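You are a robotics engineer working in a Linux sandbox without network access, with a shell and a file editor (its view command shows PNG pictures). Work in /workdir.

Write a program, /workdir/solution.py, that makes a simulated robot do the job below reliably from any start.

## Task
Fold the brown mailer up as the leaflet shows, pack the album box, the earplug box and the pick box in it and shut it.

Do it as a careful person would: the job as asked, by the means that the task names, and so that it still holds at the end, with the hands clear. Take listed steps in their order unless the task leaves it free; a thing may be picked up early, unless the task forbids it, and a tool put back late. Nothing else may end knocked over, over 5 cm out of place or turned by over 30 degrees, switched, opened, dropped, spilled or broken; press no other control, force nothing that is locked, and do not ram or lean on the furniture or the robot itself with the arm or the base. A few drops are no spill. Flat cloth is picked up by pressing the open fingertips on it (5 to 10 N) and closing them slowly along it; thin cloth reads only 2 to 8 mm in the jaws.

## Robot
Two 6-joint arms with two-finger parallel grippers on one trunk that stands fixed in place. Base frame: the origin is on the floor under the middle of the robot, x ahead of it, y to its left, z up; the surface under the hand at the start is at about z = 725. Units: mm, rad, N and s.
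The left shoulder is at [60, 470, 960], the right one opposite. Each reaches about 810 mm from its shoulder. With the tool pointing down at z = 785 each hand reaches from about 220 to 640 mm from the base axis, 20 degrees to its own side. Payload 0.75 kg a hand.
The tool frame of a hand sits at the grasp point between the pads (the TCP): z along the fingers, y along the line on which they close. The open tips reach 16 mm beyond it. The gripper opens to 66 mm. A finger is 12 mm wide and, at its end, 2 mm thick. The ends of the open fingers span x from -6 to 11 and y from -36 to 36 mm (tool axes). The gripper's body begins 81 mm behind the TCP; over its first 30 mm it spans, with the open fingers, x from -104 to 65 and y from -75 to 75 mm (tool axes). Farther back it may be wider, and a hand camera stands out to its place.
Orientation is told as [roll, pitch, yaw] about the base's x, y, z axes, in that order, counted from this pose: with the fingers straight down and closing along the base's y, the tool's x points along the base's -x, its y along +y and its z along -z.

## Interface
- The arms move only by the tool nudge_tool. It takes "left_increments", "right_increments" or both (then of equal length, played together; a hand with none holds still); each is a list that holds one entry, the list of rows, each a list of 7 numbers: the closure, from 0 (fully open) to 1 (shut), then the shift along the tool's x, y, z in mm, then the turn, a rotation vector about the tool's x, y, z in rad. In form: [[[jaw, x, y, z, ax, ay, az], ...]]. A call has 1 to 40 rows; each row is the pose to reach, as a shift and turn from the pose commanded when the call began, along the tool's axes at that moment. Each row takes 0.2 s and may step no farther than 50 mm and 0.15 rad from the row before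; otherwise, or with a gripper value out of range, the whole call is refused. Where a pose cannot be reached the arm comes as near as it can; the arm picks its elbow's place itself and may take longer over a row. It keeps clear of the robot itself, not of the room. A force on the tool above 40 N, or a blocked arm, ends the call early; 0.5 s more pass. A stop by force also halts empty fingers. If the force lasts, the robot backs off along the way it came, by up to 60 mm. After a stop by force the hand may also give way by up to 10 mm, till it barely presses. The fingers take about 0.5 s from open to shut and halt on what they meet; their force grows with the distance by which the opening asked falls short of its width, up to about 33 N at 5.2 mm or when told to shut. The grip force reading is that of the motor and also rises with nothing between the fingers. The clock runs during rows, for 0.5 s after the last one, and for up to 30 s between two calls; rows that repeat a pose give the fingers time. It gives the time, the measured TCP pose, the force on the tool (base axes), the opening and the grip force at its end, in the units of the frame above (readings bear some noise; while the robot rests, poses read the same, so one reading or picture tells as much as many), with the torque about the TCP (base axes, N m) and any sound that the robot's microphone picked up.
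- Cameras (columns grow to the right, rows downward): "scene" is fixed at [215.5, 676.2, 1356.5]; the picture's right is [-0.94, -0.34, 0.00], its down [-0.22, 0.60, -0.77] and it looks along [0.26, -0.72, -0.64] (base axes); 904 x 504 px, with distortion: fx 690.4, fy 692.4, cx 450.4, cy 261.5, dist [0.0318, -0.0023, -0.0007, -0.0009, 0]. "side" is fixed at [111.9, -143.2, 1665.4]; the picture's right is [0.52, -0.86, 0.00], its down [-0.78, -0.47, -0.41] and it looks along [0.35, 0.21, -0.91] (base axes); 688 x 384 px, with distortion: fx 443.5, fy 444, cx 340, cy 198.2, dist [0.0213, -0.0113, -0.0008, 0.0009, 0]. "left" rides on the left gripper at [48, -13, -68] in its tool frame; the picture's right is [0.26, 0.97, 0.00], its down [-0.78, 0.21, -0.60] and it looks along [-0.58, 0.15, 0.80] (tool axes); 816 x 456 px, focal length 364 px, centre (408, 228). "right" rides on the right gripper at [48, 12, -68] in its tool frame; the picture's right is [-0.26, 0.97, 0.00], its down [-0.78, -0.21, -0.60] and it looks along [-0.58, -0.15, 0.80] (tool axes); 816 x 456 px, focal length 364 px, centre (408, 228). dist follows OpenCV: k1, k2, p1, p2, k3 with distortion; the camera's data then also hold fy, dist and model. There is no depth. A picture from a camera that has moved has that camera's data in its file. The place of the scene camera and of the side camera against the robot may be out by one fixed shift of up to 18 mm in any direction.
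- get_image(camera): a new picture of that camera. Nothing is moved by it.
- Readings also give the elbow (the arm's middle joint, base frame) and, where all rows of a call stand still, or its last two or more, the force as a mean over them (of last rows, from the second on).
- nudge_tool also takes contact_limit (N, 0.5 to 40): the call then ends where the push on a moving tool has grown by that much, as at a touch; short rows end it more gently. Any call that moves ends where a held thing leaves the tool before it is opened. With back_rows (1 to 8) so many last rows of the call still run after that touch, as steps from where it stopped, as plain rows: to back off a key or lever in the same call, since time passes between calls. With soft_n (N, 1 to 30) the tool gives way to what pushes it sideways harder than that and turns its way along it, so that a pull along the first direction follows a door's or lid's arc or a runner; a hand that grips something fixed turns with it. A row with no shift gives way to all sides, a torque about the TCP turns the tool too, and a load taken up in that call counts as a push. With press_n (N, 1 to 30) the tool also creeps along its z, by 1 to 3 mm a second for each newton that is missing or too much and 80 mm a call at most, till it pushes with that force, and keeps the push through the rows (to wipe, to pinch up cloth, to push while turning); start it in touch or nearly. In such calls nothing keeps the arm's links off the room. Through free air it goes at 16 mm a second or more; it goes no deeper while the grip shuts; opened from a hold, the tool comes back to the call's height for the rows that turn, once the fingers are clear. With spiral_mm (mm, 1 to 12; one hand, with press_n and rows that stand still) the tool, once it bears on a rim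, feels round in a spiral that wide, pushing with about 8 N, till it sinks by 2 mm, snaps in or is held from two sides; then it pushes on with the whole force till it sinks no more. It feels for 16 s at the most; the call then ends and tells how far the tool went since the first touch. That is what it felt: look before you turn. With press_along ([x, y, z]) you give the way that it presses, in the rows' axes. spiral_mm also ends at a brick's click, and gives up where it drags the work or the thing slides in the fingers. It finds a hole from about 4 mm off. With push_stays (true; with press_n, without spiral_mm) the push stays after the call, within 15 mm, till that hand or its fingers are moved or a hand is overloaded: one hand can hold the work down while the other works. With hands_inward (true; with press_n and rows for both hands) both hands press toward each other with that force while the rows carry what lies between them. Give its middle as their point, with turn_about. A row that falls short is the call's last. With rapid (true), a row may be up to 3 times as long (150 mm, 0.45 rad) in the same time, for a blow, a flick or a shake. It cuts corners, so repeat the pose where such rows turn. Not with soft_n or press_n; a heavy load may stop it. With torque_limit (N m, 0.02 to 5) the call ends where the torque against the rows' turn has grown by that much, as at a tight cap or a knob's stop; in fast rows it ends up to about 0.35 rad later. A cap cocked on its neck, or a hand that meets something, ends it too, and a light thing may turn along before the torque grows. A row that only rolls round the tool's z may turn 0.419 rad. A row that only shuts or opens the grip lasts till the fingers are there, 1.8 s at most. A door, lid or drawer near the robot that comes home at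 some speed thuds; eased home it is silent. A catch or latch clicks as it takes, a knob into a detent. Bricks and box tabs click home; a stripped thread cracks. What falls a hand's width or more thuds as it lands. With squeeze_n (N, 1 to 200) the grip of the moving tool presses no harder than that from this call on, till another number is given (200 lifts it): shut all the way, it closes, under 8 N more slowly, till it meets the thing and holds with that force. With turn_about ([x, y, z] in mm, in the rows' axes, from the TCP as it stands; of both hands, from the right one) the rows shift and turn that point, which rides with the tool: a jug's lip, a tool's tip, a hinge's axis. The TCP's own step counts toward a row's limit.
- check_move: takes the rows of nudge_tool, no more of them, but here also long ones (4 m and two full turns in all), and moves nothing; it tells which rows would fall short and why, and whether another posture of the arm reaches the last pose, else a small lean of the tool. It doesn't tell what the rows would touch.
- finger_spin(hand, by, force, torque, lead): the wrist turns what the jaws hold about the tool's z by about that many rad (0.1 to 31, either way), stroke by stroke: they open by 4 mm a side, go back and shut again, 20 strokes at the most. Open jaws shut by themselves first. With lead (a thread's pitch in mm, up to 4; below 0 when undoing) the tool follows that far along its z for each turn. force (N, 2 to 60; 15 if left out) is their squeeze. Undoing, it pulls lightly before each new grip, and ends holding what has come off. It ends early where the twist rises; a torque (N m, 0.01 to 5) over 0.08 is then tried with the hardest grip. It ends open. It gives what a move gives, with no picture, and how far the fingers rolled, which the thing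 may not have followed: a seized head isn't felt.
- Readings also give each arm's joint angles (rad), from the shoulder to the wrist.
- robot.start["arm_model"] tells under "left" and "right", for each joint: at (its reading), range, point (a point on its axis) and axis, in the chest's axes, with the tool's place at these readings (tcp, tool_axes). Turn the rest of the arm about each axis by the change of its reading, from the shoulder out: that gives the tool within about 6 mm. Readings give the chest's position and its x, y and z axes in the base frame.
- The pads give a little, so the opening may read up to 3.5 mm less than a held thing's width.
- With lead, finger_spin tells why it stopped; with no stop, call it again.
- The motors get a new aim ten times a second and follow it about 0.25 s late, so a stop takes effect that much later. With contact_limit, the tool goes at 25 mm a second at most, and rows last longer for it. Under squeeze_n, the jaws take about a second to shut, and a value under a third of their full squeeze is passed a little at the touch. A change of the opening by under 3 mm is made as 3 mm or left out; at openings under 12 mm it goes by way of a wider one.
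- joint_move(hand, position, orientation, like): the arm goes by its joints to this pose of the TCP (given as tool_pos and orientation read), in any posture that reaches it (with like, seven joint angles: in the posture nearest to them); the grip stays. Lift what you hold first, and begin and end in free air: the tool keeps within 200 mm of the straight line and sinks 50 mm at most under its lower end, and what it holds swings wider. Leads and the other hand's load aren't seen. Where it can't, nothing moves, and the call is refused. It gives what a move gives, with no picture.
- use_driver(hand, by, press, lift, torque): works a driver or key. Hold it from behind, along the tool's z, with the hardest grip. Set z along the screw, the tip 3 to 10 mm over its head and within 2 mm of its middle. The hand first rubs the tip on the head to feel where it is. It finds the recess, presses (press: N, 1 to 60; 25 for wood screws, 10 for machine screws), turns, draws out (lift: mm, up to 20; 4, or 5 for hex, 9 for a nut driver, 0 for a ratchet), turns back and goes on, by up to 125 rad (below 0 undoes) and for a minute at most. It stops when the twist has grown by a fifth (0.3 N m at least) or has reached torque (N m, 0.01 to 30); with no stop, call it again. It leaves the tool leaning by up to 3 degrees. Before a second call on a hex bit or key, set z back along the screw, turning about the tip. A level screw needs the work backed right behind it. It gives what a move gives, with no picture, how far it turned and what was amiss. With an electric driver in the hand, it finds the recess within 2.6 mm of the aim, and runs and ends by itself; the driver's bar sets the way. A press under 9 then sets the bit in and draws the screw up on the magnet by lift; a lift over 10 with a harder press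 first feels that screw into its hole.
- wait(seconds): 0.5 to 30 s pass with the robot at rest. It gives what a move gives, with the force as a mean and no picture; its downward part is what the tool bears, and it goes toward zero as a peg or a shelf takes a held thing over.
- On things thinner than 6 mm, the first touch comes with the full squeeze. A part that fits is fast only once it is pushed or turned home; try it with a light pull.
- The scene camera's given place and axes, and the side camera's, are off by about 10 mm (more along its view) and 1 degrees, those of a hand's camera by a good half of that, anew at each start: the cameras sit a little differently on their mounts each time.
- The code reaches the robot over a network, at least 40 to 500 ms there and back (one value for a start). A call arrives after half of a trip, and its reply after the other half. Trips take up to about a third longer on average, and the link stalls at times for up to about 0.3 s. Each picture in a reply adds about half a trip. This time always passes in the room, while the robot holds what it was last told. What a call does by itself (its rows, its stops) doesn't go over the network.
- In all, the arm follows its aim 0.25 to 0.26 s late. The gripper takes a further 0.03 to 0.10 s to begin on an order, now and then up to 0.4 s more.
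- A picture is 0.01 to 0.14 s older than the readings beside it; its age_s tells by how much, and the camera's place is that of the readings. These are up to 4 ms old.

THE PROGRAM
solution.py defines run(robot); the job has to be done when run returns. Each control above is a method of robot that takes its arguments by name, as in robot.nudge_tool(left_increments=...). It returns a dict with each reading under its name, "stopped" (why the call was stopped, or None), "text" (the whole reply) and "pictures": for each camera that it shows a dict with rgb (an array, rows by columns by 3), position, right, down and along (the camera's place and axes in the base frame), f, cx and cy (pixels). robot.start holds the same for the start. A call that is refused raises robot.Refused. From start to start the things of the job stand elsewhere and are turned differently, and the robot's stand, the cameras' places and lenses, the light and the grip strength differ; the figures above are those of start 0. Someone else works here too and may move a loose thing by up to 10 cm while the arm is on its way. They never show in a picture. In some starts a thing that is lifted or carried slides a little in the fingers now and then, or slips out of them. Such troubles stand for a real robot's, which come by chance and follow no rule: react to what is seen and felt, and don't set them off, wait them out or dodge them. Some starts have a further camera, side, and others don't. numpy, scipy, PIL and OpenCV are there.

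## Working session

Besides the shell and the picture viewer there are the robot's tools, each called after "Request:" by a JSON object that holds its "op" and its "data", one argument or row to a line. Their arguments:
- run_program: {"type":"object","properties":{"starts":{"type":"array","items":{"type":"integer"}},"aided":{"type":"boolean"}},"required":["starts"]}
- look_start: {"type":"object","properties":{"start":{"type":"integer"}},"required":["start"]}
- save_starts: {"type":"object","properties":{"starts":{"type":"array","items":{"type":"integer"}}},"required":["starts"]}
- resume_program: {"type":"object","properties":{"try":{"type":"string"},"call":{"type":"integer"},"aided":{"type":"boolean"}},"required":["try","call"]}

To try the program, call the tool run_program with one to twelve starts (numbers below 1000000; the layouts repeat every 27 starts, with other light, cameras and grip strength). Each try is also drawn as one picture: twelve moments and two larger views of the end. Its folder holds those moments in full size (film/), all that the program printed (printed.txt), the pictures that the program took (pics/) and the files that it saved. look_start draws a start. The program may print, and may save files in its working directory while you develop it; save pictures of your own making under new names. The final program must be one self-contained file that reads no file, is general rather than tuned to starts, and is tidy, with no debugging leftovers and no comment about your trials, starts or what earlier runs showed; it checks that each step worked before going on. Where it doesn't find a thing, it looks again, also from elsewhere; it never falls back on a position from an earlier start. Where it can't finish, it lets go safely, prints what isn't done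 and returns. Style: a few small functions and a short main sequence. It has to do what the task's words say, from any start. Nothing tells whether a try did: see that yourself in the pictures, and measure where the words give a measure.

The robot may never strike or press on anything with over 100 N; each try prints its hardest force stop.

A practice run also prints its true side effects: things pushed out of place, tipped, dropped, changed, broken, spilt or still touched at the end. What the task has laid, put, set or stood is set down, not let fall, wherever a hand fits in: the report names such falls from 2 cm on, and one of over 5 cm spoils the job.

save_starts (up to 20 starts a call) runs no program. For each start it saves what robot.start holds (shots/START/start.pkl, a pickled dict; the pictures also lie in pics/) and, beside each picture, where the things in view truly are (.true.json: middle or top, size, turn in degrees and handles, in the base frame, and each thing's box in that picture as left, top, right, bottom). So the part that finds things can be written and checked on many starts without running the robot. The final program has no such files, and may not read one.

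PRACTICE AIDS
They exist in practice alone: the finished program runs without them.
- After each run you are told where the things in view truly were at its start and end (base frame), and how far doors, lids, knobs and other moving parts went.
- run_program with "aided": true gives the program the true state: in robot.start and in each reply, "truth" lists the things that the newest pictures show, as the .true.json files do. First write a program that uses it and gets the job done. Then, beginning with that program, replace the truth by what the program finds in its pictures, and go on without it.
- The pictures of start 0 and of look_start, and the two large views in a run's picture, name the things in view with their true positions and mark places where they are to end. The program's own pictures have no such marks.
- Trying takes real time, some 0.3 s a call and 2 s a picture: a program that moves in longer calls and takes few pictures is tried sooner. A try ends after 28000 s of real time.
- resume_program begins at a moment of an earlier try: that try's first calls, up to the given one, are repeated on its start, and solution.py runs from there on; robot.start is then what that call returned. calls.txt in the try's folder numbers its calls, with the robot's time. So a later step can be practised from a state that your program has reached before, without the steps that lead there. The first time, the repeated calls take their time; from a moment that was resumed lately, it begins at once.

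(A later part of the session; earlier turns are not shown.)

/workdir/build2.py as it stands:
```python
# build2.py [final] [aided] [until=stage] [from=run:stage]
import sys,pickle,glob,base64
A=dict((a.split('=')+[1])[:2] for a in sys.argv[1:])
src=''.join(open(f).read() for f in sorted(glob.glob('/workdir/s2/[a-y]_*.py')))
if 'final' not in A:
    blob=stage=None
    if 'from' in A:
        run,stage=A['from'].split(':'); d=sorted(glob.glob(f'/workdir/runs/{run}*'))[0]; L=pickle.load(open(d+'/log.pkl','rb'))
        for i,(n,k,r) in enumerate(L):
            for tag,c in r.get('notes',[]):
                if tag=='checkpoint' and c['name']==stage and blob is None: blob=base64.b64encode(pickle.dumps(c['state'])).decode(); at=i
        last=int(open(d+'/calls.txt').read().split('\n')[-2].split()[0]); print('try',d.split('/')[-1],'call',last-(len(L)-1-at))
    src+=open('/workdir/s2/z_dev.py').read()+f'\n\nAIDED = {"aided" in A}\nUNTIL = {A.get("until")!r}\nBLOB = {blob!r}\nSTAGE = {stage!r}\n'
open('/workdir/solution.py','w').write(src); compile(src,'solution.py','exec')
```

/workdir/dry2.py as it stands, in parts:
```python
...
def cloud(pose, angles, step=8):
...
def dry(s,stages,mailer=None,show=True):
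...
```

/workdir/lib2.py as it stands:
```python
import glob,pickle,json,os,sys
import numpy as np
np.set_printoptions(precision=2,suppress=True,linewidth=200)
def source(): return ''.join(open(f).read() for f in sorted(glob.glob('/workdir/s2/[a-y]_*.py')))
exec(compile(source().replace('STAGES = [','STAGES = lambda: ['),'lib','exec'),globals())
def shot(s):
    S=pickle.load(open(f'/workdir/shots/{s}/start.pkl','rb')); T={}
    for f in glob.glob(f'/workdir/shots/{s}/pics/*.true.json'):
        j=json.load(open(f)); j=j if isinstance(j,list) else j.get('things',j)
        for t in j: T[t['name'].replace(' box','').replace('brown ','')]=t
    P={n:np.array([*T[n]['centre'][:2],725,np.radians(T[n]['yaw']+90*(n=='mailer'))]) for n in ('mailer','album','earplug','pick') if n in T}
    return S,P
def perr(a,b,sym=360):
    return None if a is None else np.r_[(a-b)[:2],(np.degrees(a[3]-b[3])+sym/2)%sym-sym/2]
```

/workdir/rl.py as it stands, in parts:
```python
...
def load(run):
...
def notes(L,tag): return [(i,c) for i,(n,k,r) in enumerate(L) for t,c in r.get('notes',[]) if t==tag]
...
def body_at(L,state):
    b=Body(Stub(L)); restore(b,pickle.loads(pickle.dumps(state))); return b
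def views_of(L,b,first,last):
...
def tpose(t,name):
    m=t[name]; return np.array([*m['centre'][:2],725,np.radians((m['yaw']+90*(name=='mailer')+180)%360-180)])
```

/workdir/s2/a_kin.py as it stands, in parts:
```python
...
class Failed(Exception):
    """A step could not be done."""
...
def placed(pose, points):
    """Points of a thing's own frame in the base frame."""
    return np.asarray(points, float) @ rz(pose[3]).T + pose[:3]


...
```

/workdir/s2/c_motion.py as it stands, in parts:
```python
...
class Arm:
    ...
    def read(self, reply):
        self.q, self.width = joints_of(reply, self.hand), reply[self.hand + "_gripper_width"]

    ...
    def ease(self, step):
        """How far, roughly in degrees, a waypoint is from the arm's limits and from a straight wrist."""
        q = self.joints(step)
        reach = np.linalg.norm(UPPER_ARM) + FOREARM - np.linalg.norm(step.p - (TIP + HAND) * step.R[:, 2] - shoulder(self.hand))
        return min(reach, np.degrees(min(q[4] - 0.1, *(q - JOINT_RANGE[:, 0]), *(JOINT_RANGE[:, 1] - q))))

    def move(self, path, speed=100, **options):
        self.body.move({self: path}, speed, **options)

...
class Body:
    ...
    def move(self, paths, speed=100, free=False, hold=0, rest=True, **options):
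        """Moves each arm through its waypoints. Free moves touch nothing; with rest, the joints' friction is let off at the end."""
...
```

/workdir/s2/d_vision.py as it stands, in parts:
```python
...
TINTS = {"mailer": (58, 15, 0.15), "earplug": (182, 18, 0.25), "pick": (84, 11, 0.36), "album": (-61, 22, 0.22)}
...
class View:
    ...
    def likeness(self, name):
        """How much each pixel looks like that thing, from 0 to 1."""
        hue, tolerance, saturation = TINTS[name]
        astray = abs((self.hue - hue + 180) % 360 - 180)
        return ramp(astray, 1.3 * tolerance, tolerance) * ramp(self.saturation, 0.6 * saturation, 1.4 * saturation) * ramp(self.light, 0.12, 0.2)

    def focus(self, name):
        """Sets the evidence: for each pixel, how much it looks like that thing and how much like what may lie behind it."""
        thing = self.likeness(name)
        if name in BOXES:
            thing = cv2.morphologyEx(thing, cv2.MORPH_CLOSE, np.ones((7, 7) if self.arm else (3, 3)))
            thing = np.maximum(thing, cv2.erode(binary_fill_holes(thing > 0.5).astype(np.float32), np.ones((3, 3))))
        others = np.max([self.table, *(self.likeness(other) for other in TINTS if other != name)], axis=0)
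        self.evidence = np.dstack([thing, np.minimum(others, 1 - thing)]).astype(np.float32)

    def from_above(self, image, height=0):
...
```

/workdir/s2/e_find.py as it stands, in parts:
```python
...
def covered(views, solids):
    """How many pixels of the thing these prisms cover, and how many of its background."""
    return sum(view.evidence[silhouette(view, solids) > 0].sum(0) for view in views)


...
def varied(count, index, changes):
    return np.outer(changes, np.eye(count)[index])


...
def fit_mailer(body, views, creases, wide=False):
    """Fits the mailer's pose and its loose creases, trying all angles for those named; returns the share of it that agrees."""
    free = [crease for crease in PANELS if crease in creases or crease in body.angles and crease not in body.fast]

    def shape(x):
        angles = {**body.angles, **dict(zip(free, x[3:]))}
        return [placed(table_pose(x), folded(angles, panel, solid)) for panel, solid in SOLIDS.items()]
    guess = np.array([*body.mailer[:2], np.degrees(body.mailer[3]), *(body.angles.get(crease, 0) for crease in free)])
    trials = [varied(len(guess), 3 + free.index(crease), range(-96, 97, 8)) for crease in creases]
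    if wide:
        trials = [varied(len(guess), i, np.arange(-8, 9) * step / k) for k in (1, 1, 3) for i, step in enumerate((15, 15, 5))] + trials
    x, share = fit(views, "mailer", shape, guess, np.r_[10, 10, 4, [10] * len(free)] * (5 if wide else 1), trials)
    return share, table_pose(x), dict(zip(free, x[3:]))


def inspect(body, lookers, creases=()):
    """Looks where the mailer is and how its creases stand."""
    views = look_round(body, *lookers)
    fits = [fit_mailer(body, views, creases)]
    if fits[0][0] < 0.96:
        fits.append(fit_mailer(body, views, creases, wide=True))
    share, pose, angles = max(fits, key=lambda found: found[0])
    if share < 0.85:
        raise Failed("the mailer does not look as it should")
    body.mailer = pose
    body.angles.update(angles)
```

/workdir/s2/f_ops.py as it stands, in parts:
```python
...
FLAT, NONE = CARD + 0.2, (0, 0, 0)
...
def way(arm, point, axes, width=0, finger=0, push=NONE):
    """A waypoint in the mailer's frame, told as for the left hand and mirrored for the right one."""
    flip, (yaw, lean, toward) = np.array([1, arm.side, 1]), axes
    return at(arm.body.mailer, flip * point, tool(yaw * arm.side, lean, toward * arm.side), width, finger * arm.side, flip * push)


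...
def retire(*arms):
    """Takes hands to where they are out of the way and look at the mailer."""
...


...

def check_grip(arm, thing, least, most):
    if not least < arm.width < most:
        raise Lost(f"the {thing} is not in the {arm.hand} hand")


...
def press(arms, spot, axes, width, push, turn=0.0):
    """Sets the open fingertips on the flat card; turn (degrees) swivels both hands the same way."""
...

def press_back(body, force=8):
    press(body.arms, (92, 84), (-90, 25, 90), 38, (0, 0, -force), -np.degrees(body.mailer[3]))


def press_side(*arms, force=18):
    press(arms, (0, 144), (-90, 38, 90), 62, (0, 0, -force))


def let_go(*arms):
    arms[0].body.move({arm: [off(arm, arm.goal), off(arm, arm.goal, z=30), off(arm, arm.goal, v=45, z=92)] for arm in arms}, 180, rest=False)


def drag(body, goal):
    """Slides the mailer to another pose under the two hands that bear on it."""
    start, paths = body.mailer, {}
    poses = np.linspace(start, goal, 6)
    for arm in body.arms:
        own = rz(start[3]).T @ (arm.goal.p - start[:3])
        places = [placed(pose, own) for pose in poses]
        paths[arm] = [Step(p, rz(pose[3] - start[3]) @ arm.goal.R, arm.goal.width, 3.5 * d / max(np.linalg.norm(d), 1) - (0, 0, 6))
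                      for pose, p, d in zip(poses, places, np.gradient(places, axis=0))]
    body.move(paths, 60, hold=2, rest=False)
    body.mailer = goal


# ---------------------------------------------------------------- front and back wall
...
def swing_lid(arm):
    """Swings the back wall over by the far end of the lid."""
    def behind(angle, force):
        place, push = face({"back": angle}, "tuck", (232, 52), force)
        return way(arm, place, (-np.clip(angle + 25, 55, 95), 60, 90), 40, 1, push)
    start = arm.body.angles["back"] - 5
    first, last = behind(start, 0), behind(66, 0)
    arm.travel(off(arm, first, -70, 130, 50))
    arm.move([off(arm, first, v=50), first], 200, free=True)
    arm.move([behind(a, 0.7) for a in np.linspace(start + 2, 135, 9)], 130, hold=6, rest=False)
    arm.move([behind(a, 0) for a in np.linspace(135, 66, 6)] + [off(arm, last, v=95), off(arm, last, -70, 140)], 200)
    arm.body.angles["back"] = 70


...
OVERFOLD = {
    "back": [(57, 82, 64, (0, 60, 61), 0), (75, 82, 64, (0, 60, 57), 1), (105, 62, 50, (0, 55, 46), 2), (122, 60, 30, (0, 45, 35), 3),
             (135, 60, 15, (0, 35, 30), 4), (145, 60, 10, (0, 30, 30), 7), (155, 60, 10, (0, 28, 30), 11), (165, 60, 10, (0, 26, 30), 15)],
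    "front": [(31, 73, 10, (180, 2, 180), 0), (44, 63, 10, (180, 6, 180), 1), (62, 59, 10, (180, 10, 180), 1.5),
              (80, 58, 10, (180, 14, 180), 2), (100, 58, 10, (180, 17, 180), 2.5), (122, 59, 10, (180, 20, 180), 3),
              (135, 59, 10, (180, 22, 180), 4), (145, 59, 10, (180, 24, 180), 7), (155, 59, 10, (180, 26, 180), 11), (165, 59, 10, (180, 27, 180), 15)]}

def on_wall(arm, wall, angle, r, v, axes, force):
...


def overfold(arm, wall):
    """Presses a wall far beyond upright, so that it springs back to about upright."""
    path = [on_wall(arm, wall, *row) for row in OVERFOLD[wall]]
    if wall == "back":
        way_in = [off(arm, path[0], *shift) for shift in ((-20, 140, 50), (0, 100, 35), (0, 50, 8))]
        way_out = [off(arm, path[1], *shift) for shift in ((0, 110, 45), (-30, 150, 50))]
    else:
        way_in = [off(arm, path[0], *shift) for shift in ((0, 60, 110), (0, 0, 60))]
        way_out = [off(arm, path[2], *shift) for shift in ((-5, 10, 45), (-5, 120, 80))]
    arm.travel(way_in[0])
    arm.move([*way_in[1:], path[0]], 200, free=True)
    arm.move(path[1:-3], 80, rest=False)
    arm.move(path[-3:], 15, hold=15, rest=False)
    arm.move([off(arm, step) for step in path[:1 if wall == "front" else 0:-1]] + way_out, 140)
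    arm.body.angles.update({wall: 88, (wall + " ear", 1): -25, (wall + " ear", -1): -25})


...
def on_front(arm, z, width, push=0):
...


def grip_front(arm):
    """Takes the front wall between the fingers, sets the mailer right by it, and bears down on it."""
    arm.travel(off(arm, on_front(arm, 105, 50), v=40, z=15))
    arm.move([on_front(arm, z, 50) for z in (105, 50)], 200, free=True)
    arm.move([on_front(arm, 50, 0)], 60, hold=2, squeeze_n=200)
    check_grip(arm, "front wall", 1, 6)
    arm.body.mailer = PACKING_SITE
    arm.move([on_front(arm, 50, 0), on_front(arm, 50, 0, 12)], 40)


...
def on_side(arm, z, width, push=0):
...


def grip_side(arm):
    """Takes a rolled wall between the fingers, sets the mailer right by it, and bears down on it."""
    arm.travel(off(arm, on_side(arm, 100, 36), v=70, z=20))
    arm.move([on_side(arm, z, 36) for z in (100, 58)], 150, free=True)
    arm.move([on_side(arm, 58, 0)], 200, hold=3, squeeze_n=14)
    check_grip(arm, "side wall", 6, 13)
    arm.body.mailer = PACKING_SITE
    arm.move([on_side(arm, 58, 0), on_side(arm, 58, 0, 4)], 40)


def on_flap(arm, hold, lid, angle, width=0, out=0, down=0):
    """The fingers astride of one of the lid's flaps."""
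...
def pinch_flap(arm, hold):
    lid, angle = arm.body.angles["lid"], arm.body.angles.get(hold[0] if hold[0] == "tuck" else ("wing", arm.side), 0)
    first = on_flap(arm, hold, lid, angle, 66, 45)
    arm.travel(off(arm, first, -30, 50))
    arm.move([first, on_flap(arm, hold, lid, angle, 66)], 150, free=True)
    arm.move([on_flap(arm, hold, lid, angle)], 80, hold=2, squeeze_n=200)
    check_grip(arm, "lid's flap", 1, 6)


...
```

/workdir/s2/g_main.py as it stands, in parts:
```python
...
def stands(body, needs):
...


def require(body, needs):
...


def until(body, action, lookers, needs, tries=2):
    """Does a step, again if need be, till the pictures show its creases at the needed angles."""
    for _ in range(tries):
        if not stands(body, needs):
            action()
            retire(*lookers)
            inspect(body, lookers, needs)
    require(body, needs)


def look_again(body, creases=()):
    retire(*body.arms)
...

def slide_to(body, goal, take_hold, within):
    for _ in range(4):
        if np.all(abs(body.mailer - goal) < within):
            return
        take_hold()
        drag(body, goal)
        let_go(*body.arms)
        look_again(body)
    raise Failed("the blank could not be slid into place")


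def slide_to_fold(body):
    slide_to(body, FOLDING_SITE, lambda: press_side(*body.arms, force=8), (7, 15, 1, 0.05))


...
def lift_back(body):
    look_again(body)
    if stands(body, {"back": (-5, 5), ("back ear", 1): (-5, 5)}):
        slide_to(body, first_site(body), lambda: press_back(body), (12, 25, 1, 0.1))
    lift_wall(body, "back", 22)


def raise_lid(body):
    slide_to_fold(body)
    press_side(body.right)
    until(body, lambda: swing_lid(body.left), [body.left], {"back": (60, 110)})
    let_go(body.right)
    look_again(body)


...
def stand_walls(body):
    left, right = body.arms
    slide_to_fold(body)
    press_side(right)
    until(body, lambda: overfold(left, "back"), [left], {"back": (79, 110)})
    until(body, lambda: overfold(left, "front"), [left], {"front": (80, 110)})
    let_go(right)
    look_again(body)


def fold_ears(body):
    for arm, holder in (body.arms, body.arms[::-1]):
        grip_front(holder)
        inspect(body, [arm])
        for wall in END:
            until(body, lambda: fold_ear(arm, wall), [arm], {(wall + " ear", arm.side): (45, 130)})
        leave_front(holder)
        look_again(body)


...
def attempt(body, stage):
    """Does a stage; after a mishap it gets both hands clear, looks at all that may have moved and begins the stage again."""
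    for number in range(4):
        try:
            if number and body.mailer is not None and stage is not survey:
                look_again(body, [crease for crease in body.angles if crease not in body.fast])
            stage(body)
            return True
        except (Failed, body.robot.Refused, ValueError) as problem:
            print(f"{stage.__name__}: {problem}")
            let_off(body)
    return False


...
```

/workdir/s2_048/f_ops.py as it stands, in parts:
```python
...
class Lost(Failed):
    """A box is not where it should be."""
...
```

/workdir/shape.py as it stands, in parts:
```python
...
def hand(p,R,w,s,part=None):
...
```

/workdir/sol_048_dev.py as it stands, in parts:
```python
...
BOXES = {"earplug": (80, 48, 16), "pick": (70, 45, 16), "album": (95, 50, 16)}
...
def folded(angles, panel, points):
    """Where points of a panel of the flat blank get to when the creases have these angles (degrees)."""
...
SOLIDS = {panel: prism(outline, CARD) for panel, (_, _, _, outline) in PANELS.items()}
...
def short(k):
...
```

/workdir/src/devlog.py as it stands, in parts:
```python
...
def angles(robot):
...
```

View /workdir/pics/vw.png

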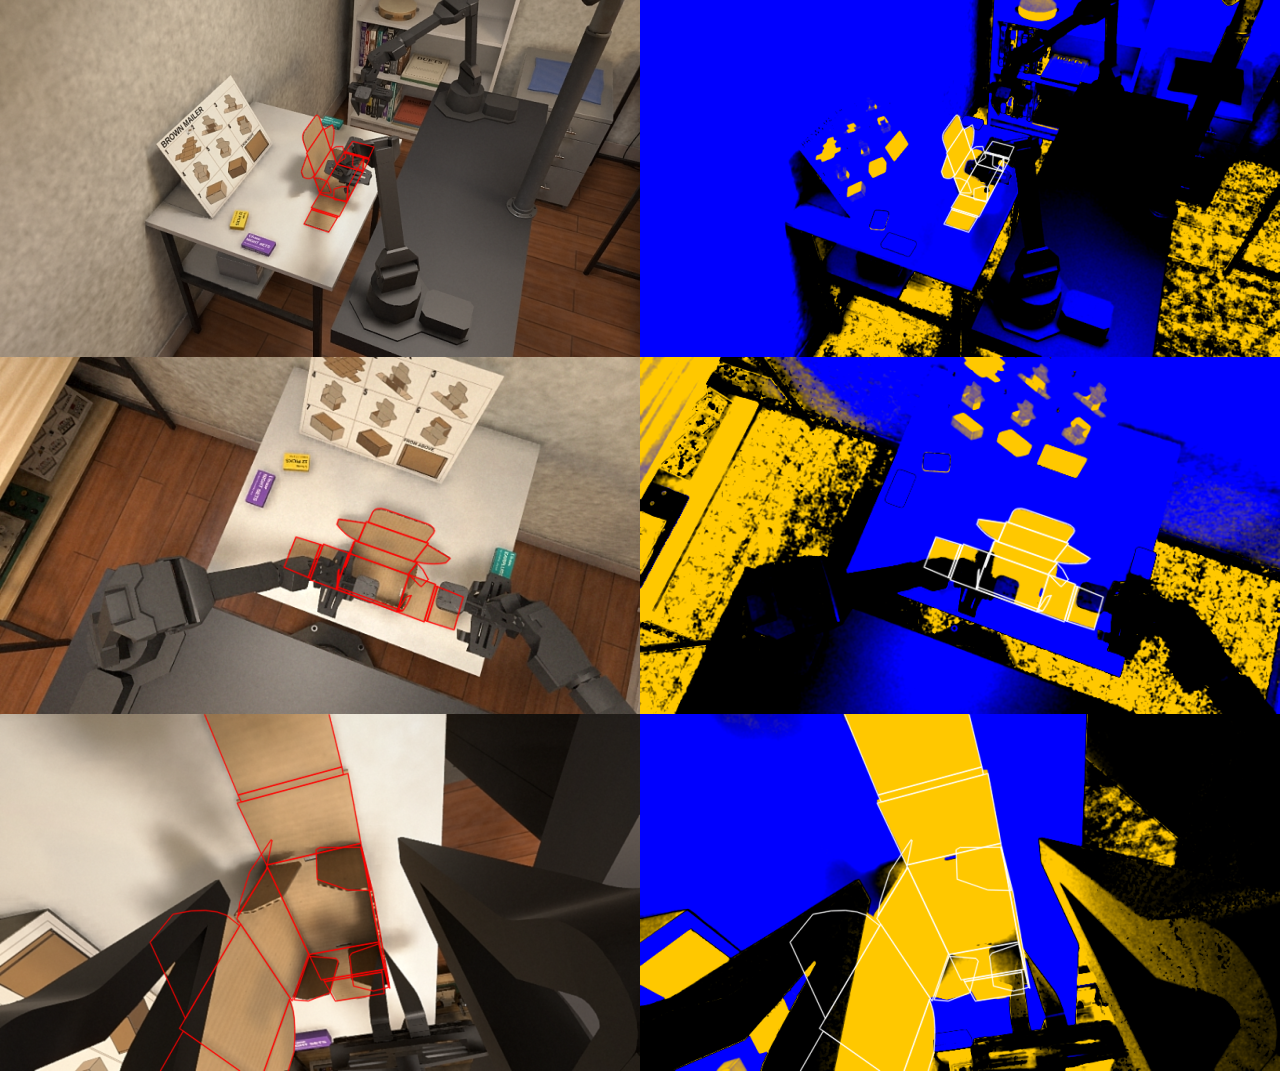

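```bash
cd /workdir; cat > wd.py <<'EOF'
# wide search experiments
from rl import *
import time
L=load('049_start6')
for i in (235,247):
    c=[c for t,c in L[i][2]['notes'] if t=='inspect'][0]
    b=body_at(L,c['before']); V=list(views_of(L,b,c['first'],i).values()); cr=list(c['args'][1])
    print(i,b.mailer,{short(k):round(v) for k,v in b.angles.items()},cr)
    for v in V: v.focus('mailer')
    def sc(pose,ang): return covered(V,[placed(pose,folded(ang,p,s)) for p,s in SOLIDS.items()])
    T={k:t['now'] for k,t in c['truth'].items() if 'now' in t}
    t=time.time(); print('truth',sc(tpose(c['truth'],'mailer'),T),time.time()-t)
    print('truth pose, prior angles',sc(tpose(c['truth'],'mailer'),b.angles))
    for w in (False,True):
        t=time.time(); s,p,a=fit_mailer(b,V,cr,w); print(w,round(s,3),p,{short(k):round(v) for k,v in a.items()},sc(p,{**b.angles,**a}),time.time()-t)
EOF
python3 wd.py; cat d3.py; sed -n 1,200p dry2.py
```

```text
235 [361.63  -2.49 725.    -0.05] {'back': 88, 'Lbe': -25, 'Lfe': 21, 'front': 54, 'Rbe': -25} ['back']
truth [86411.42  1675.4 ] 0.011579275131225586
truth pose, prior angles [71650.82  6424.2 ]
False 0.628 [370.29  -0.7  725.    -0.06] {'front': 44, 'back': 176, 'Lfe': 21, 'Lbe': -25, 'Rbe': -25} [46495.09 27469.59] 0.6647396087646484
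True 0.893 [274.44 104.14 725.     0.76] {'front': 45, 'back': 124, 'Lfe': 21, 'Lbe': -53, 'Rbe': -25} [71222.73  8496.69] 2.536585569381714
247 [274.44 104.14 725.     0.76] {'back': 124, 'Lbe': -53, 'Lfe': 21, 'front': 45, 'Rbe': -25} ['back', ('back ear', 1), ('front ear', 1), 'front', ('back ear', -1)]
truth [227265.94   3029.5 ] 0.017879724502563477
truth pose, prior angles [134276.86   9223.51]
False 0.879 [272.33  97.08 725.     0.76] {'front': -1, 'back': 80, 'Lfe': -75, 'Lbe': -37, 'Rbe': -33} [149682.23  20560.25] 2.344557046890259
True 0.842 [310.45   0.08 725.     1.59] {'front': -17, 'back': 108, 'Lfe': 81, 'Lbe': 3, 'Rbe': -9} [194212.67  36306.05] 5.049465179443359
from dry2 import *
# all-move distance of the hand's body to the mailer
import dry2
old=Fake.check
def check(s,warn,moving,tree):
    old(s,warn,moving,tree)
    if s.body.mailer is None: return
    T=cKDTree(cloud(s.body.mailer,s.body.angles))
    for h in moving:
        p,R=s.sent[h]; d=T.query(shape.hand(p+16*R[:,2],R,s.w[h],SIDE[h],'body'),distance_upper_bound=20)[0].min()
        if d<12: warn[h+' body-mailer']=min(warn.get(h+' body-mailer',99),d)
Fake.check=check
f=dry(21,sys.argv[1:],(330,0,725,0))
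# dry run of s2 on a kinematic stand-in: reach, clearance warnings, low-height map
import lib2
from lib2 import *
import shape
from scipy.spatial import cKDTree
def cloud(pose, angles, step=8):
    out=[]
    for name,(parent,crease,direction,outline) in PANELS.items():
        key=(name,step)
        if key not in cloud.c:
            lo,hi=outline.min(0),outline.max(0); G=np.stack(np.meshgrid(*[np.linspace(a,b,int((b-a)/step)+2) for a,b in zip(lo,hi)]),-1).reshape(-1,2)
            G=G[[cv2.pointPolygonTest(outline.astype(np.float32),tuple(map(float,g)),True)>-0.5 for g in G]]
            cloud.c[key]=np.c_[G,np.full(len(G),1.4)]
        out.append(placed(pose,folded(angles,name,cloud.c[key])))
    return np.vstack(out)
cloud.c={}
class Fake:
    class Refused(Exception): pass
    def __init__(s,start):
        s.start=dict(start); s.last=dict(start); s.n=0; s.t=0; s.warn={}; s.tag=''; s.body=None
        s.sent={h:fk(h,joints_of(start,h)) for h in SIDE}; s.w={h:start[h+'_gripper_width'] for h in SIDE}
        s.low=np.full(PLAN.shape[:2],999.); s.map=True; s.trace=[]
    def reply(s):
        r=dict(s.last); r['stopped']=None; r['text']=''; r['time']=s.t; r['heard']='click'; r['pictures']={}
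        for h in SIDE:
            q=ik(h,*s.sent[h]); k=-SIDE[h]; r[h+'_joint angles']=[k*q[0],q[1],0,q[2],k*q[3],q[4],k*q[5]]; r[h+'_gripper_width']=s.w[h]
        s.n+=1; return r
    def check(s,warn,moving,tree):
        P={}
        def note(k,v): warn[k]=min(warn.get(k,1e9),v)
        for h in SIDE:
            p,R=s.sent[h]; q=ik(h,p,R); w=np.linalg.norm(p-HAND*R[:,2]-shoulder(h))
            P[h]=X=shape.hand(p+16*R[:,2],R,s.w[h],SIDE[h])
            if h not in moving: continue
            if w>590: note(h+' reach',605-w)
            m=np.minimum(q-JOINT_RANGE[:,0],JOINT_RANGE[:,1]-q)
            for j in np.flatnonzero(m<0.1): note(f'{h} j{j}',np.degrees(m[j]))
            if q[4]<0.12: note(h+' wrist straight',np.degrees(q[4]))
            d=np.linalg.norm(np.c_[np.maximum(X[:,0]-180,0),np.maximum(X[:,2]-833,0)],axis=1).min()
            if d<15: note(h+' platform',d)
            L=X[abs(X[:,1])<330]
            if len(L):
                d=(-(L[:,0]-585)*0.866+(L[:,2]-725)*0.5)[L[:,2]<1000]
                if len(d) and d.min()<10: note(h+' leaflet',d.min())
            z=shape.hand(p+16*R[:,2],R,s.w[h],SIDE[h],'body')[:,2].min()-725
            if z<10: note(h+' body-table',z)
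            if tree is not None:
                d=tree.query(X,distance_upper_bound=20)[0].min()
                if d<14: note(h+' travel-mailer',d)
                if X[:,2].min()<725+25: note(h+' travel-low',X[:,2].min()-725)
            if s.map:
                ij=np.round((X[:,:2]-PLAN[0,0,:2])/CELL).astype(int); ok=(ij>=0).all(1)&(ij<PLAN.shape[:2]).all(1)
                np.minimum.at(s.low,tuple(ij[ok].T),X[ok,2]-725)
        d=cKDTree(P['left']).query(P['right'],distance_upper_bound=30)[0].min()
        if d<20: note('hands',d)
    def nudge_tool(s,left_increments=None,right_increments=None,**k):
        rows={h:r[0] for h,r in (('left',left_increments),('right',right_increments)) if r}; s0=dict(s.sent); warn={}
        names=[]; f=sys._getframe()
        while f: names.append(f.f_code.co_name); f=f.f_back
        travel='travel' in names
        names=[n for n in names if n not in ('nudge_tool','send','move','travel','<lambda>','until','<module>','dry','<listcomp>')]
        tree=cKDTree(cloud(s.body.mailer,s.body.angles)) if travel and s.body.mailer is not None else None
        for i in range(len(next(iter(rows.values())))):
            for h in rows:
                r=rows[h][i]; p,R=s0[h]; new=(p+R@r[1:4],R@rotmat(r[4:7]))
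                if np.linalg.norm(new[0]-s.sent[h][0])>50 or np.linalg.norm(rotvec(s.sent[h][1].T@new[1]))>0.15: warn[h+' STEP']=i
                s.sent[h]=new; s.w[h]=66*(1-r[0])
            s.check(warn,rows,tree); s.t+=0.2
        s.t+=0.8
        for k,v in warn.items(): s.warn.setdefault(k,[]).append(('/'.join(names[::-1][:1]+names[:1])+f'#{s.n+1}',round(float(v))))
        return s.reply()
    def joint_move(s,hand,position,orientation,**k):
        s.sent[hand]=(np.array(position),Rotation.from_euler('xyz',orientation).as_matrix()@DOWN); s.t+=3; return s.reply()
    def wait(s,seconds): s.t+=seconds; return s.reply()
    def dev_box(s,*a): pass
def dry(s,stages,mailer=None,show=True):
    S,P=shot(s); f=Fake(S); lib2.Arm.aim=lambda s,q,*a:q; lib2.inspect=lambda *a,**k:None; lib2.sight_box=lambda *a:0; lib2.slipped=lambda *a:(np.zeros(3),np.eye(3)); lib2.check_grip=lib2.check_box=lambda *a:None; lib2.in_tray=lambda *a:True
    f.body=body=Body(f); body.mailer=P.pop('mailer'); body.boxes=P; body.table=0
    if mailer is not None: body.mailer=np.array(mailer,float)
    for arm in body.arms: body.jump(arm, Step(np.array([330, 300 * arm.side, 930.0]), tool(-60 * arm.side), 66.0))
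    for st in stages:
        f.map=st!='pack'; t=f.t; getattr(lib2,st)(body)
        if show: print(st,round(f.t-t),end='; ')
    if show:
        print('\ntime',round(f.t),'calls',f.n)
        for k,v in f.warn.items(): print('!!',k,' '.join(f'{a}:{b}' for a,b in v)[:400])
    return f
ALL='lift_back raise_lid lift_front stand_walls fold_ears roll_right bend_lid roll_left pack fold_left_wing shut press_seams'.split()
if __name__=='__main__':
    f=dry(21,ALL,(285,40,725,0.2)); g=dry(21,ALL[:1],(335,30,725,-0.2))
    np.save('low.npy',np.array([f.low,g.low]))
```

```bash
cd /workdir; cat > sh.py <<'EOF'
# share of agreement of each logged inspect
from rl import *
import multiprocessing as mp
def one(d):
    L=load(d.split('/')[-1]); o=[]
    for i,c in notes(L,'inspect'):
        b=body_at(L,c['after'])
        try: V=list(views_of(L,b,c['first'],i).values())
        except Exception: continue
        for v in V: v.focus('mailer')
        t,g=covered(V,[placed(b.mailer,folded(b.angles,p,s)) for p,s in SOLIDS.items()])
        o.append((round(t/(t+g+50),3),i,L[c['first']-1][2].get('where','').split('/')[2]))
    return d[-8:]+f' n={len(o)} med={np.median([x[0] for x in o]):.3f} '+' '.join(f'{s:.3f}@{i}:{w}' for s,i,w in sorted(o)[:4])
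if __name__=='__main__':
    for l in mp.Pool(2).map(one,[d for r in sys.argv[1:] for d in sorted(glob.glob('/workdir/runs/'+r+'*'))]): print(l)
EOF
time python3 sh.py 048 049
```

```text
8_start1 n=43 med=0.984 0.873@502:fold_wings 0.874@470:fold_wings 0.880@491:fold_wings 0.883@463:pack
_start11 n=49 med=0.983 0.874@532:fold_wings 0.879@564:fold_wings 0.889@546:fold_wings 0.890@553:fold_wings
_start16 n=42 med=0.981 0.856@508:fold_wings 0.875@497:fold_wings 0.878@490:fold_wings 0.883@469:pack
_start21 n=42 med=0.985 0.859@495:fold_wings 0.875@463:fold_wings 0.877@484:fold_wings 0.878@477:fold_wings
_start25 n=23 med=0.966 0.928@309:fold_ears 0.929@317:fold_ears 0.930@283:fold_ears 0.933@275:fold_ears
8_start4 n=43 med=0.979 0.863@528:fold_wings 0.877@517:fold_wings 0.882@510:fold_wings 0.886@496:fold_wings
8_start7 n=43 med=0.982 0.864@502:fold_wings 0.879@484:fold_wings 0.879@491:fold_wings 0.884@463:pack
8_start9 n=49 med=0.979 0.851@594:fold_wings 0.875@562:fold_wings 0.883@576:fold_wings 0.885@583:fold_wings
9_start0 n=44 med=0.979 0.852@533:shut 0.860@522:shut 0.861@508:fold_left_wing 0.861@515:fold_left_wing
_start10 n=42 med=0.987 0.965@235:retire 0.977@110:lift_back 0.979@254:stand_walls 0.980@120:lift_back
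_start12 n=44 med=0.975 0.970@278:fold_ears 0.970@286:fold_ears 0.971@252:stand_walls 0.972@168:raise_lid
_start13 n=50 med=0.970 0.851@520:fold_left_wing 0.860@545:shut 0.872@509:fold_left_wing 0.873@534:shut
_start14 n=49 med=0.984 0.869@606:shut 0.871@581:fold_left_wing 0.885@588:fold_left_wing 0.889@570:fold_left_wing
9_start2 n=43 med=0.987 0.860@493:fold_left_wing 0.863@518:shut 0.869@507:shut 0.870@500:fold_left_wing
9_start3 n=45 med=0.981 0.859@534:shut 0.868@509:fold_left_wing 0.871@523:shut 0.878@516:fold_left_wing
9_start5 n=43 med=0.981 0.858@475:fold_left_wing 0.858@500:shut 0.879@464:fold_left_wing 0.881@482:fold_left_wing
9_start6 n=14 med=0.978 0.879@247:retire 0.893@235:stand_walls 0.970@186:raise_lid 0.975@110:lift_back
9_start8 n=45 med=0.977 0.866@502:fold_left_wing 0.870@513:fold_left_wing 0.875@495:pack 0.877@538:shut
real	2m54.118s
user	4m24.939s
sys	0m2.604s
```

```bash
cd /workdir; cp -r s2 s2_049; python3 - <<'EOF'
import re
def sub(f,a,b):
    s=open('/workdir/s2/'+f).read(); assert s.count(a)==1,(f,a,s.count(a)); open('/workdir/s2/'+f,'w').write(s.replace(a,b))
sub('d_vision.py','''        thing = self.likeness(name)
        if name in BOXES:
            thing = cv2.morphologyEx(thing, cv2.MORPH_CLOSE, np.ones((7, 7) if self.arm else (3, 3)))
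            thing = np.maximum(thing, cv2.erode(binary_fill_holes(thing > 0.5).astype(np.float32), np.ones((3, 3))))
        others = np.max([self.table, *(self.likeness(other) for other in TINTS if other != name)], axis=0)
        self.evidence = np.dstack([thing, np.minimum(others, 1 - thing)]).astype(np.float32)
''','''        thing, behind = self.likeness(name), self.table
        if name in BOXES:
            thing = cv2.morphologyEx(thing, cv2.MORPH_CLOSE, np.ones((7, 7) if self.arm else (3, 3)))
            thing = np.maximum(thing, cv2.erode(binary_fill_holes(thing > 0.5).astype(np.float32), np.ones((3, 3))))
            behind = np.max([behind, *(self.likeness(other) for other in TINTS if other != name)], axis=0)
        self.evidence = np.dstack([thing, np.minimum(behind, 1 - thing)]).astype(np.float32)
''')
sub('e_find.py','''        trials = [varied(len(guess), i, np.arange(-8, 9) * step / k) for k in (1, 1, 3) for i, step in enumerate((15, 15, 5))] + trials
''','''        shifts = np.pad(np.mgrid[-90:91:30, -90:91:30, -30:31:15].reshape(3, -1).T, ((0, 0), (0, len(free))))
        trials = [shifts, *trials, shifts / 4, *trials]
''')
EOF
python3 wd.py; cat re3.py
```

```text
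235 [361.63  -2.49 725.    -0.05] {'back': 88, 'Lbe': -25, 'Lfe': 21, 'front': 54, 'Rbe': -25} ['back']
truth [86411.42  1650.98] 0.008081674575805664
truth pose, prior angles [71650.82  6405.12]
False 0.628 [370.29  -0.7  725.    -0.06] {'front': 44, 'back': 176, 'Lfe': 21, 'Lbe': -25, 'Rbe': -25} [46495.09 27469.59] 0.5507566928863525
True 0.958 [294.83   4.66 725.     0.37] {'front': 53, 'back': 68, 'Lfe': 24, 'Lbe': -39, 'Rbe': -12} [86087.32  3718.17] 6.463825941085815
247 [274.44 104.14 725.     0.76] {'back': 124, 'Lbe': -53, 'Lfe': 21, 'front': 45, 'Rbe': -25} ['back', ('back ear', 1), ('front ear', 1), 'front', ('back ear', -1)]
truth [227265.94   2982.61] 0.01999378204345703
truth pose, prior angles [134276.86   9123.76]
False 0.88 [272.04  96.86 725.     0.76] {'front': 0, 'back': 80, 'Lfe': -75, 'Lbe': -38, 'Rbe': -34} [149821.38  20432.76] 2.4434494972229004
True 0.975 [295.31   4.68 725.     0.37] {'front': 52, 'back': 67, 'Lfe': 22, 'Lbe': 14, 'Rbe': -10} [226621.05   5665.51] 12.606019973754883
# re3.py runs : repeats the fits of logged runs with the present code
from rl import *
import time
def redo(run,tags):
    L=load(run); print('==',run)
    for i,(n,k,r) in enumerate(L):
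        for tag,c in r.get('notes',[]):
            if tag not in tags: continue
            b=body_at(L,c['before']); V=views_of(L,b,c['first'],i); t=c['truth']; off=getattr(b,'offset',np.zeros(4))
            lib2.look=lambda body,cam:V[cam]; arm={'left':b.left,'right':b.right}.get(c['hand']); t0=time.time()
            try:
                if tag=='sight': n=c['args'][0]; d=sight_box(arm,n); print(i,'sight',n,round(d,1),perr(b.boxes[n]-off*[1,1,0,0],tpose(t,n),180))
                if tag=='slipped': R=slipped(arm,*c['args']); print(i,'slipped',c['args'][0],R and (R[0].round(1).tolist(),np.degrees(rotvec(R[1]))[1].round(1)))
                if tag=='inspect':
                    cr=c['args'][1] if len(c['args'])>1 else (); vs=[V[x] for x in V if x in CAMS]
                    share,pose,ang=fit_mailer(b,vs,cr); b.angles.update(ang)
                    o=f"{i} {(L[c['first']-1][2].get('where','')+'/').split('/')[1][:9]} {''.join(h[0] for h in c['args'][0])} s{share:.2f} {time.time()-t0:.1f}s "
                    if 'mailer' in t: o+=f"e{perr(pose-off,tpose(t,'mailer')).round(1).tolist()} "
                    for key in ang:
                        tr=t.get(key,{}); tr=tr.get('now') if tr.get('call',-1)>=c['first'] else None
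                        o+=f"{short(key)}={'?' if tr is None else round(tr)}/{round(ang[key])} "
                    print(o)
            except Failed as e: print(i,tag,e)
CAMS=os.environ.get('CAMS','scene side left right').split()
if __name__=='__main__':
    for run in sys.argv[2:]: redo(run,sys.argv[1].split(','))
```

```bash
cd /workdir; cat > rf.py <<'EOF'
# refits logged inspects; prints per-stage errors
from rl import *
import multiprocessing as mp, collections
def one(d):
    L=load(d.split('/')[-1]); o=[]; lid=3
    for i,c in notes(L,'inspect'):
        b=body_at(L,c['before']); w=L[c['first']-1][2].get('where','').split('/')[2]
        if b.angles.get('back',0)<50: continue
        try: V=list(views_of(L,b,c['first'],i).values())
        except Exception: continue
        if 'lid' not in b.angles: b.angles['lid']=lid
        cr=list(c['args'][1]) if len(c['args'])>1 else []
        share,pose,ang=fit_mailer(b,V,cr); lid=ang.get('lid',lid)
        t=c['truth']; T={k:v['now'] for k,v in t.items() if 'now' in v and v['call']>=c['first']-1}
        o.append((d[-11:],i,w,share,{short(k):(T[k],ang[k],c['after']['angles'].get(k)) for k in ang if k in T},perr(pose-getattr(b,'offset',0),tpose(t,'mailer')) if t['mailer']['call']>=c['first'] else None))
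    return o
if __name__=='__main__':
    R=sum(mp.Pool(2).map(one,[d for r in sys.argv[1:] for d in sorted(glob.glob('/workdir/runs/'+r+'*'))]),[])
    pickle.dump(R,open('rf.pkl','wb'))
    S=collections.defaultdict(list)
    for r in R: S[r[2]].append(r)
    for w,rs in S.items():
        print(w,len(rs),'share min %.3f med %.3f'%(min(r[3] for r in rs),np.median([r[3] for r in rs])),'pose max',np.abs([r[5] for r in rs if r[5] is not None] or [[0]]).max(0))
        K=collections.defaultdict(list)
        for r in rs:
            for k,(t,e,old) in r[4].items(): K[k].append((e-t,np.nan if old is None else old-t))
        print('    ',' | '.join(f"{k} new {np.min(v,0)[0]:.0f}..{np.max(v,0)[0]:.0f} old {np.min(v,0)[1]:.0f}..{np.max(v,0)[1]:.0f}" for k,v in K.items()))
EOF
time python3 rf.py 049_start0 049_start13 049_start14 049_start2 049_start3 049_start5 049_start8 048_start25 049_start6
```

```text
raise_lid 18 share min 0.970 med 0.985 pose max [2.54 1.68 0.87]
     back new -1..1 old 0..9 | Lbe new -0..2 old -8..1
lift_front 25 share min 0.973 med 0.986 pose max [2.53 2.53 0.83]
     Lbe new -1..3 old -9..2 | Lfe new -4..3 old -3..3
stand_walls 27 share min 0.623 med 0.982 pose max [76.54  2.09 24.59]
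     front new -1..2 old -1..1 | back new -1..112 old -0..64 | Lfe new -1..172 old -1..172 | Rbe new -24..3 old -24..3 | Rfe new -0..1 old -1..1 | Lbe new -48..2 old -77..6 | lid new 1..1 old nan..nan
fold_ears 71 share min 0.966 med 0.982 pose max [1.57 2.62 0.87]
     front new -1..1 old -1..1 | back new -2..1 old -0..4 | lid new -1..3 old nan..nan | Lfe new -13..175 old -13..175 | Rfe new -14..8 old -14..8 | Rbe new -51..7 old -52..7 | Lbe new -44..12 old -108..11
roll_right 28 share min 0.949 med 0.983 pose max [1.41 2.72 0.71]
     front new -1..0 old -1..0 | back new -1..2 old -0..4 | lid new -1..2 old nan..nan | Lfe new -14..9 old -19..8 | Lbe new -13..15 old -14..20 | Rfe new -22..11 old -22..11 | Rbe new -4..7 old -5..7 | Rtop new -2..4 old -2..3 | Rinner new 0..7 old -0..7
bend_lid 21 share min 0.974 med 0.984 pose max [1.32 2.44 0.97]
     lid new -3..-1 old -3..-1 | Lfe new -19..14 old -19..14 | Lbe new -14..18 old -14..18
roll_left 21 share min 0.977 med 0.984 pose max [1.65 2.2  1.16]
     lid new -3..-1 old -3..-1 | Lfe new -20..15 old -20..15 | Linner new -2..5 old -2..5 | Ltop new -3..2 old -3..2
pack 21 share min 0.972 med 0.983 pose max [1.32 1.73 0.87]
     
fold_left_wing 21 share min 0.963 med 0.981 pose max [1.33 2.32 0.79]
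     lid new -1..0 old -1..0 | Lwing new -2..5 old -2..5
shut 35 share min 0.953 med 0.972 pose max [1.59 2.53 1.02]
     lid new -8..3 old -8..3 | Lwing new -7..22 old -7..24 | Rwing new -8..5 old -15..5 | tuck new -3..2 old -3..2
press_seams 7 share min 0.963 med 0.975 pose max [0]
     lid new -8..11 old -8..11 | tuck new -4..3 old -4..3 | Lwing new -7..23 old -7..23 | Rwing new -10..-0 old -10..-0
retire 8 share min 0.877 med 0.930 pose max [24.73 92.32 23.35]
     Lfe new -10..121 old -10..167 | Lbe new -4..8 old -11..8 | Rfe new -11..-11 old -11..-11 | Rbe new -40..0 old -48..1 | front new -53..-47 old -53..0 | back new 14..21 old 8..21 | lid new -7..-1 old nan..nan
look_again 4 share min 0.890 med 0.976 pose max [16.24  2.75  4.75]
     Lfe new -74..6 old -8..118 | Rbe new -7..-0 old 1..2 | Lbe new 1..2 old -63..2
real	2m52.464s
user	5m5.158s
sys	0m1.473s
```

```bash
cd /workdir; cat > ed.py <<'EOF'
def sub(f,a,b,n=1):
    s=open('/workdir/s2/'+f).read(); assert s.count(a)==n,(f,a,s.count(a)); open('/workdir/s2/'+f,'w').write(s.replace(a,b))
EOF
python3 - <<'EOF'
from ed import sub
sub('e_find.py','fits[0][0] < 0.96','fits[0][0] < 0.95')
sub('e_find.py','if share < 0.85:\n        raise Failed("the mailer does not','if share < 0.91:\n        raise Failed("the mailer does not')
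sub('f_ops.py','    arm.body.angles["back"] = 70\n','    arm.body.angles.update(back=66, lid=3)\n')
sub('f_ops.py','''    "back": [(57, 82, 64, (0, 60, 61), 0), (75, 82, 64, (0, 60, 57), 1), (105, 62, 50, (0, 55, 46), 2), (122, 60, 30, (0, 45, 35), 3),
             (135, 60, 15, (0, 35, 30), 4), (145, 60, 10, (0, 30, 30), 7), (155, 60, 10, (0, 28, 30), 11), (165, 60, 10, (0, 26, 30), 15)],
''','''    "back": [(55, 82, 64, (0, 60, 61), 0), (75, 88, 62, (0, 60, 57), 1), (100, 102, 44, (0, 55, 46), 1.5), (122, 88, 22, (0, 45, 35), 2.5),
             (135, 66, 12, (0, 35, 30), 4), (145, 60, 10, (0, 30, 30), 7), (155, 60, 10, (0, 28, 30), 11), (165, 60, 10, (0, 26, 30), 15)],
''')
sub('f_ops.py','''(135, 59, 10, (180, 22, 180), 4), (145, 59, 10, (180, 24, 180), 7), (155, 59, 10, (180, 26, 180), 11), (165, 59, 10, (180, 27, 180), 15)]}''',
'''(135, 59, 10, (180, 22, 180), 4), (141, 59, 10, (180, 23, 180), 5), (146, 59, 10, (180, 24, 180), 7), (151, 59, 10, (180, 25, 180), 9)]}''')
sub('f_ops.py','''    arm.body.angles.update({wall: 88, (wall + " ear", 1): -25, (wall + " ear", -1): -25})''',
'''    rest, ears = (89, -23) if wall == "back" else (83, -10)
    arm.body.angles.update({wall: rest, (wall + " ear", 1): ears, (wall + " ear", -1): ears})''')
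sub('f_ops.py','''def check_grip(arm, thing, least, most):
    if not least < arm.width < most:
        raise Lost(f"the {thing} is not in the {arm.hand} hand")
''','''def pinch(arm, thing, least, most, squeeze=200):
    """Shuts the fingers on a panel; one that springs about between them can end the move early."""
    shut = arm.goal._replace(width=0.0)
    try:
        arm.move([shut], 80, hold=3, squeeze_n=squeeze)
    except Stopped:
        arm.move([shut], 80, hold=3)
    if not least < arm.width < most:
        raise Lost(f"the {thing} is not in the {arm.hand} hand")
''')
sub('f_ops.py','''    arm.move([on_front(arm, 50, 0)], 60, hold=2, squeeze_n=200)
    check_grip(arm, "front wall", 1, 6)
''','''    pinch(arm, "front wall", 1, 6)
''')
sub('f_ops.py','''    arm.move([on_side(arm, 58, 0)], 200, hold=3, squeeze_n=14)
    check_grip(arm, "side wall", 6, 13)
''','''    pinch(arm, "side wall", 6, 13, squeeze=14)
''')
sub('f_ops.py','''    arm.move([on_flap(arm, hold, lid, angle)], 80, hold=2, squeeze_n=200)
    check_grip(arm, "lid's flap", 1, 6)
''','''    pinch(arm, "lid's flap", 1, 6)
''')
sub('f_ops.py','''def press_back(body, force=8):
    press(body.arms, (92, 84), (-90, 25, 90), 38, (0, 0, -force), -np.degrees(body.mailer[3]))


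def press_side(*arms, force=18):
    press(arms, (0, 144), (-90, 38, 90), 62, (0, 0, -force))
''','''def press_back(body, force=8):
    press(body.arms, (92, 84), (-90, 25, 90), 38, (0, 0, -force), -np.degrees(body.mailer[3]))
    return body.arms


def press_side(*arms, force=18):
    press(arms, (0, 144), (-90, 38, 90), 62, (0, 0, -force))


def press_sides(body):
    """Bears on both side walls, or on the farther one if the other is too near the trunk; returns the arms that do."""
    near, far = sorted(body.arms, key=lambda arm: way(arm, (0, 250, 0), NONE).p[0])
    arms = body.arms if way(near, (0, 250, 0), NONE).p[0] > 255 else [far]
    press_side(*arms, force=8)
    return arms
''')
sub('f_ops.py','''def drag(body, goal):
    """Slides the mailer to another pose under the two hands that bear on it."""
    start, paths = body.mailer, {}
    poses = np.linspace(start, goal, 6)
    for arm in body.arms:
''','''def drag(arms, goal):
    """Slides the mailer to another pose under the hands that bear on it, and lets go."""
    body, paths = arms[0].body, {}
    start, poses = body.mailer, np.linspace(body.mailer, goal, 6)
    for arm in arms:
''')
sub('f_ops.py','''    body.move(paths, 60, hold=2, rest=False)
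    body.mailer = goal
''','''    body.move(paths, 60, hold=2, rest=False)
    body.mailer = goal
    let_go(*arms)
''')
sub('g_main.py','''        take_hold()
        drag(body, goal)
        let_go(*body.arms)
''','''        drag(take_hold(body), goal)
''')
sub('g_main.py','lambda: press_side(*body.arms, force=8), (7','press_sides, (7')
sub('g_main.py','lambda: press_back(body), (12','press_back, (12')
sub('g_main.py','''def until(body, action, lookers, needs, tries=2):
    """Does a step, again if need be, till the pictures show its creases at the needed angles."""
    for _ in range(tries):
        if not stands(body, needs):
            action()
            retire(*lookers)
            inspect(body, lookers, needs)
    require(body, needs)
''','''def until(body, action, lookers, needs, tries=2, anyway=False):
    """Does a step, again if need be, till the pictures show its creases at the needed angles."""
    for number in range(tries):
        if not stands(body, needs) or anyway and not number:
            action()
            retire(*lookers)
            inspect(body, lookers, needs)
    require(body, needs)
''')
sub('g_main.py','{(wall + " ear", arm.side): (45, 130)})','{(wall + " ear", arm.side): (18, 130)}, anyway=True)')
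sub('g_main.py','{"front": (80, 110)}','{"front": (74, 110)}')
sub('g_main.py','{"back": (60, 110)})','{"back": (55, 110)})')
sub('g_main.py','''                look_again(body, [crease for crease in body.angles if crease not in body.fast])''','''                look_again(body, [crease for crease in body.angles if crease not in body.fast and "ear" not in crease[0]])''')
EOF
sed -i 's/lib2.check_grip=lib2.check_box=lambda \*a:None/lib2.check_box=lambda *a:None; lib2.pinch=lambda arm,*a,**k:arm.move([arm.goal._replace(width=0.0)])/' dry2.py; python3 dry2.py; python3 d3.py lift_back raise_lid lift_front stand_walls
```

```text
lift_back 91; raise_lid 51; lift_front 81; stand_walls 68; fold_ears 122; roll_right 74; bend_lid 39; roll_left 74; pack 127; fold_left_wing 51; shut 147; press_seams 26; 
time 957 calls 281
!! hands lift_front/raise_wall#65:18 lift_front/raise_wall#67:19 roll_right/roll_side#137:20 roll_left/roll_side#172:20 shut/tuck_in#270:14
!! left platform stand_walls/overfold#82:15 shut/tuck_in#269:11
!! right leaflet pack/hover#182:1 pack/pick_up#183:-15 pack/pick_up#184:0 pack/pick_up#185:9
!! left leaflet pack/pick_up#196:8
!! left travel-mailer pack/set_down#199:3
lift_back 91; 
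time 97 calls 31
lift_back 74; raise_lid 50; lift_front 81; stand_walls 68; 
time 280 calls 81
!! hands lift_front/raise_wall#59:18 lift_front/raise_wall#61:19
!! left body-mailer stand_walls/overfold#69:2 stand_walls/overfold#70:0 stand_walls/overfold#71:1 stand_walls/overfold#72:1
!! left platform stand_walls/overfold#76:15
```

```bash
cd /workdir; python3 - <<'EOF'
from ed import sub
sub('g_main.py','"ear" not in crease[0]','"ear" not in str(crease)')
EOF
cat > d5.py <<'EOF'
from dry2 import *
f=dry(21,[],(362,0,725,0),show=False); b=f.body; arm=b.left
old=[(57, 82, 64, (0, 60, 61), 0), (75, 82, 64, (0, 60, 57), 1), (105, 62, 50, (0, 55, 46), 2), (122, 60, 30, (0, 45, 35), 3),(135, 60, 15, (0, 35, 30), 4), (145, 60, 10, (0, 30, 30), 7), (155, 60, 10, (0, 28, 30), 11)]
for rows in (old,OVERFOLD['back'][:-1]):
    print()
    for r0,r1 in zip(rows,rows[1:]):
        for t in (0,0.5):
            row=[np.array(a)*(1-t)+np.array(c)*t for a,c in zip(r0,r1)]; s=on_wall(arm,'back',*row)
            T=cKDTree(cloud(b.mailer,{'back':float(row[0]),'front':53,('back ear',1):20},4)); X=shape.hand(s.p,s.R,0,1); X=X[np.linalg.norm(X-s.p,axis=1)>30]
            Bd=shape.hand(s.p,s.R,0,1,'body'); L=(-(Bd[:,0]-585)*0.866+(Bd[:,2]-725)*0.5).min()
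            print(row[0],row[1],row[2],'clear %.0f body %.0f ease %.0f leaflet %.0f'%(T.query(X)[0].min(),T.query(Bd)[0].min(),arm.ease(s),L))
EOF
python3 d5.py
```

```text
57 82 64 clear 0 body 5 ease 9 leaflet 20
66.0 82.0 64.0 clear 1 body 8 ease 11 leaflet 30
75 82 64 clear 1 body 6 ease 12 leaflet 40
90.0 72.0 57.0 clear 3 body 3 ease 12 leaflet 52
105 62 50 clear 7 body 21 ease 10 leaflet 58
113.5 61.0 40.0 clear 11 body 36 ease 9 leaflet 66
122 60 30 clear 14 body 50 ease 7 leaflet 75
128.5 60.0 22.5 clear 16 body 56 ease 7 leaflet 86
135 60 15 clear 18 body 62 ease 8 leaflet 97
140.0 60.0 12.5 clear 19 body 66 ease 9 leaflet 103
145 60 10 clear 20 body 69 ease 9 leaflet 108
150.0 60.0 10.0 clear 20 body 71 ease 10 leaflet 109

55 82 64 clear 0 body 5 ease 9 leaflet 17
65.0 85.0 63.0 clear 2 body 8 ease 10 leaflet 29
75 88 62 clear 1 body 10 ease 12 leaflet 42
87.5 95.0 53.0 clear 3 body 18 ease 13 leaflet 60
100 102 44 clear 7 body 29 ease 15 leaflet 80
111.0 95.0 33.0 clear 10 body 38 ease 13 leaflet 91
122 88 22 clear 14 body 50 ease 11 leaflet 99
128.5 77.0 17.0 clear 16 body 56 ease 10 leaflet 101
135 66 12 clear 18 body 62 ease 8 leaflet 103
140.0 63.0 11.0 clear 19 body 66 ease 9 leaflet 106
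145 60 10 clear 20 body 69 ease 9 leaflet 108
150.0 60.0 10.0 clear 20 body 71 ease 10 leaflet 109
```

```bash
cd /workdir; python3 build2.py
```

```text
(no output)
```

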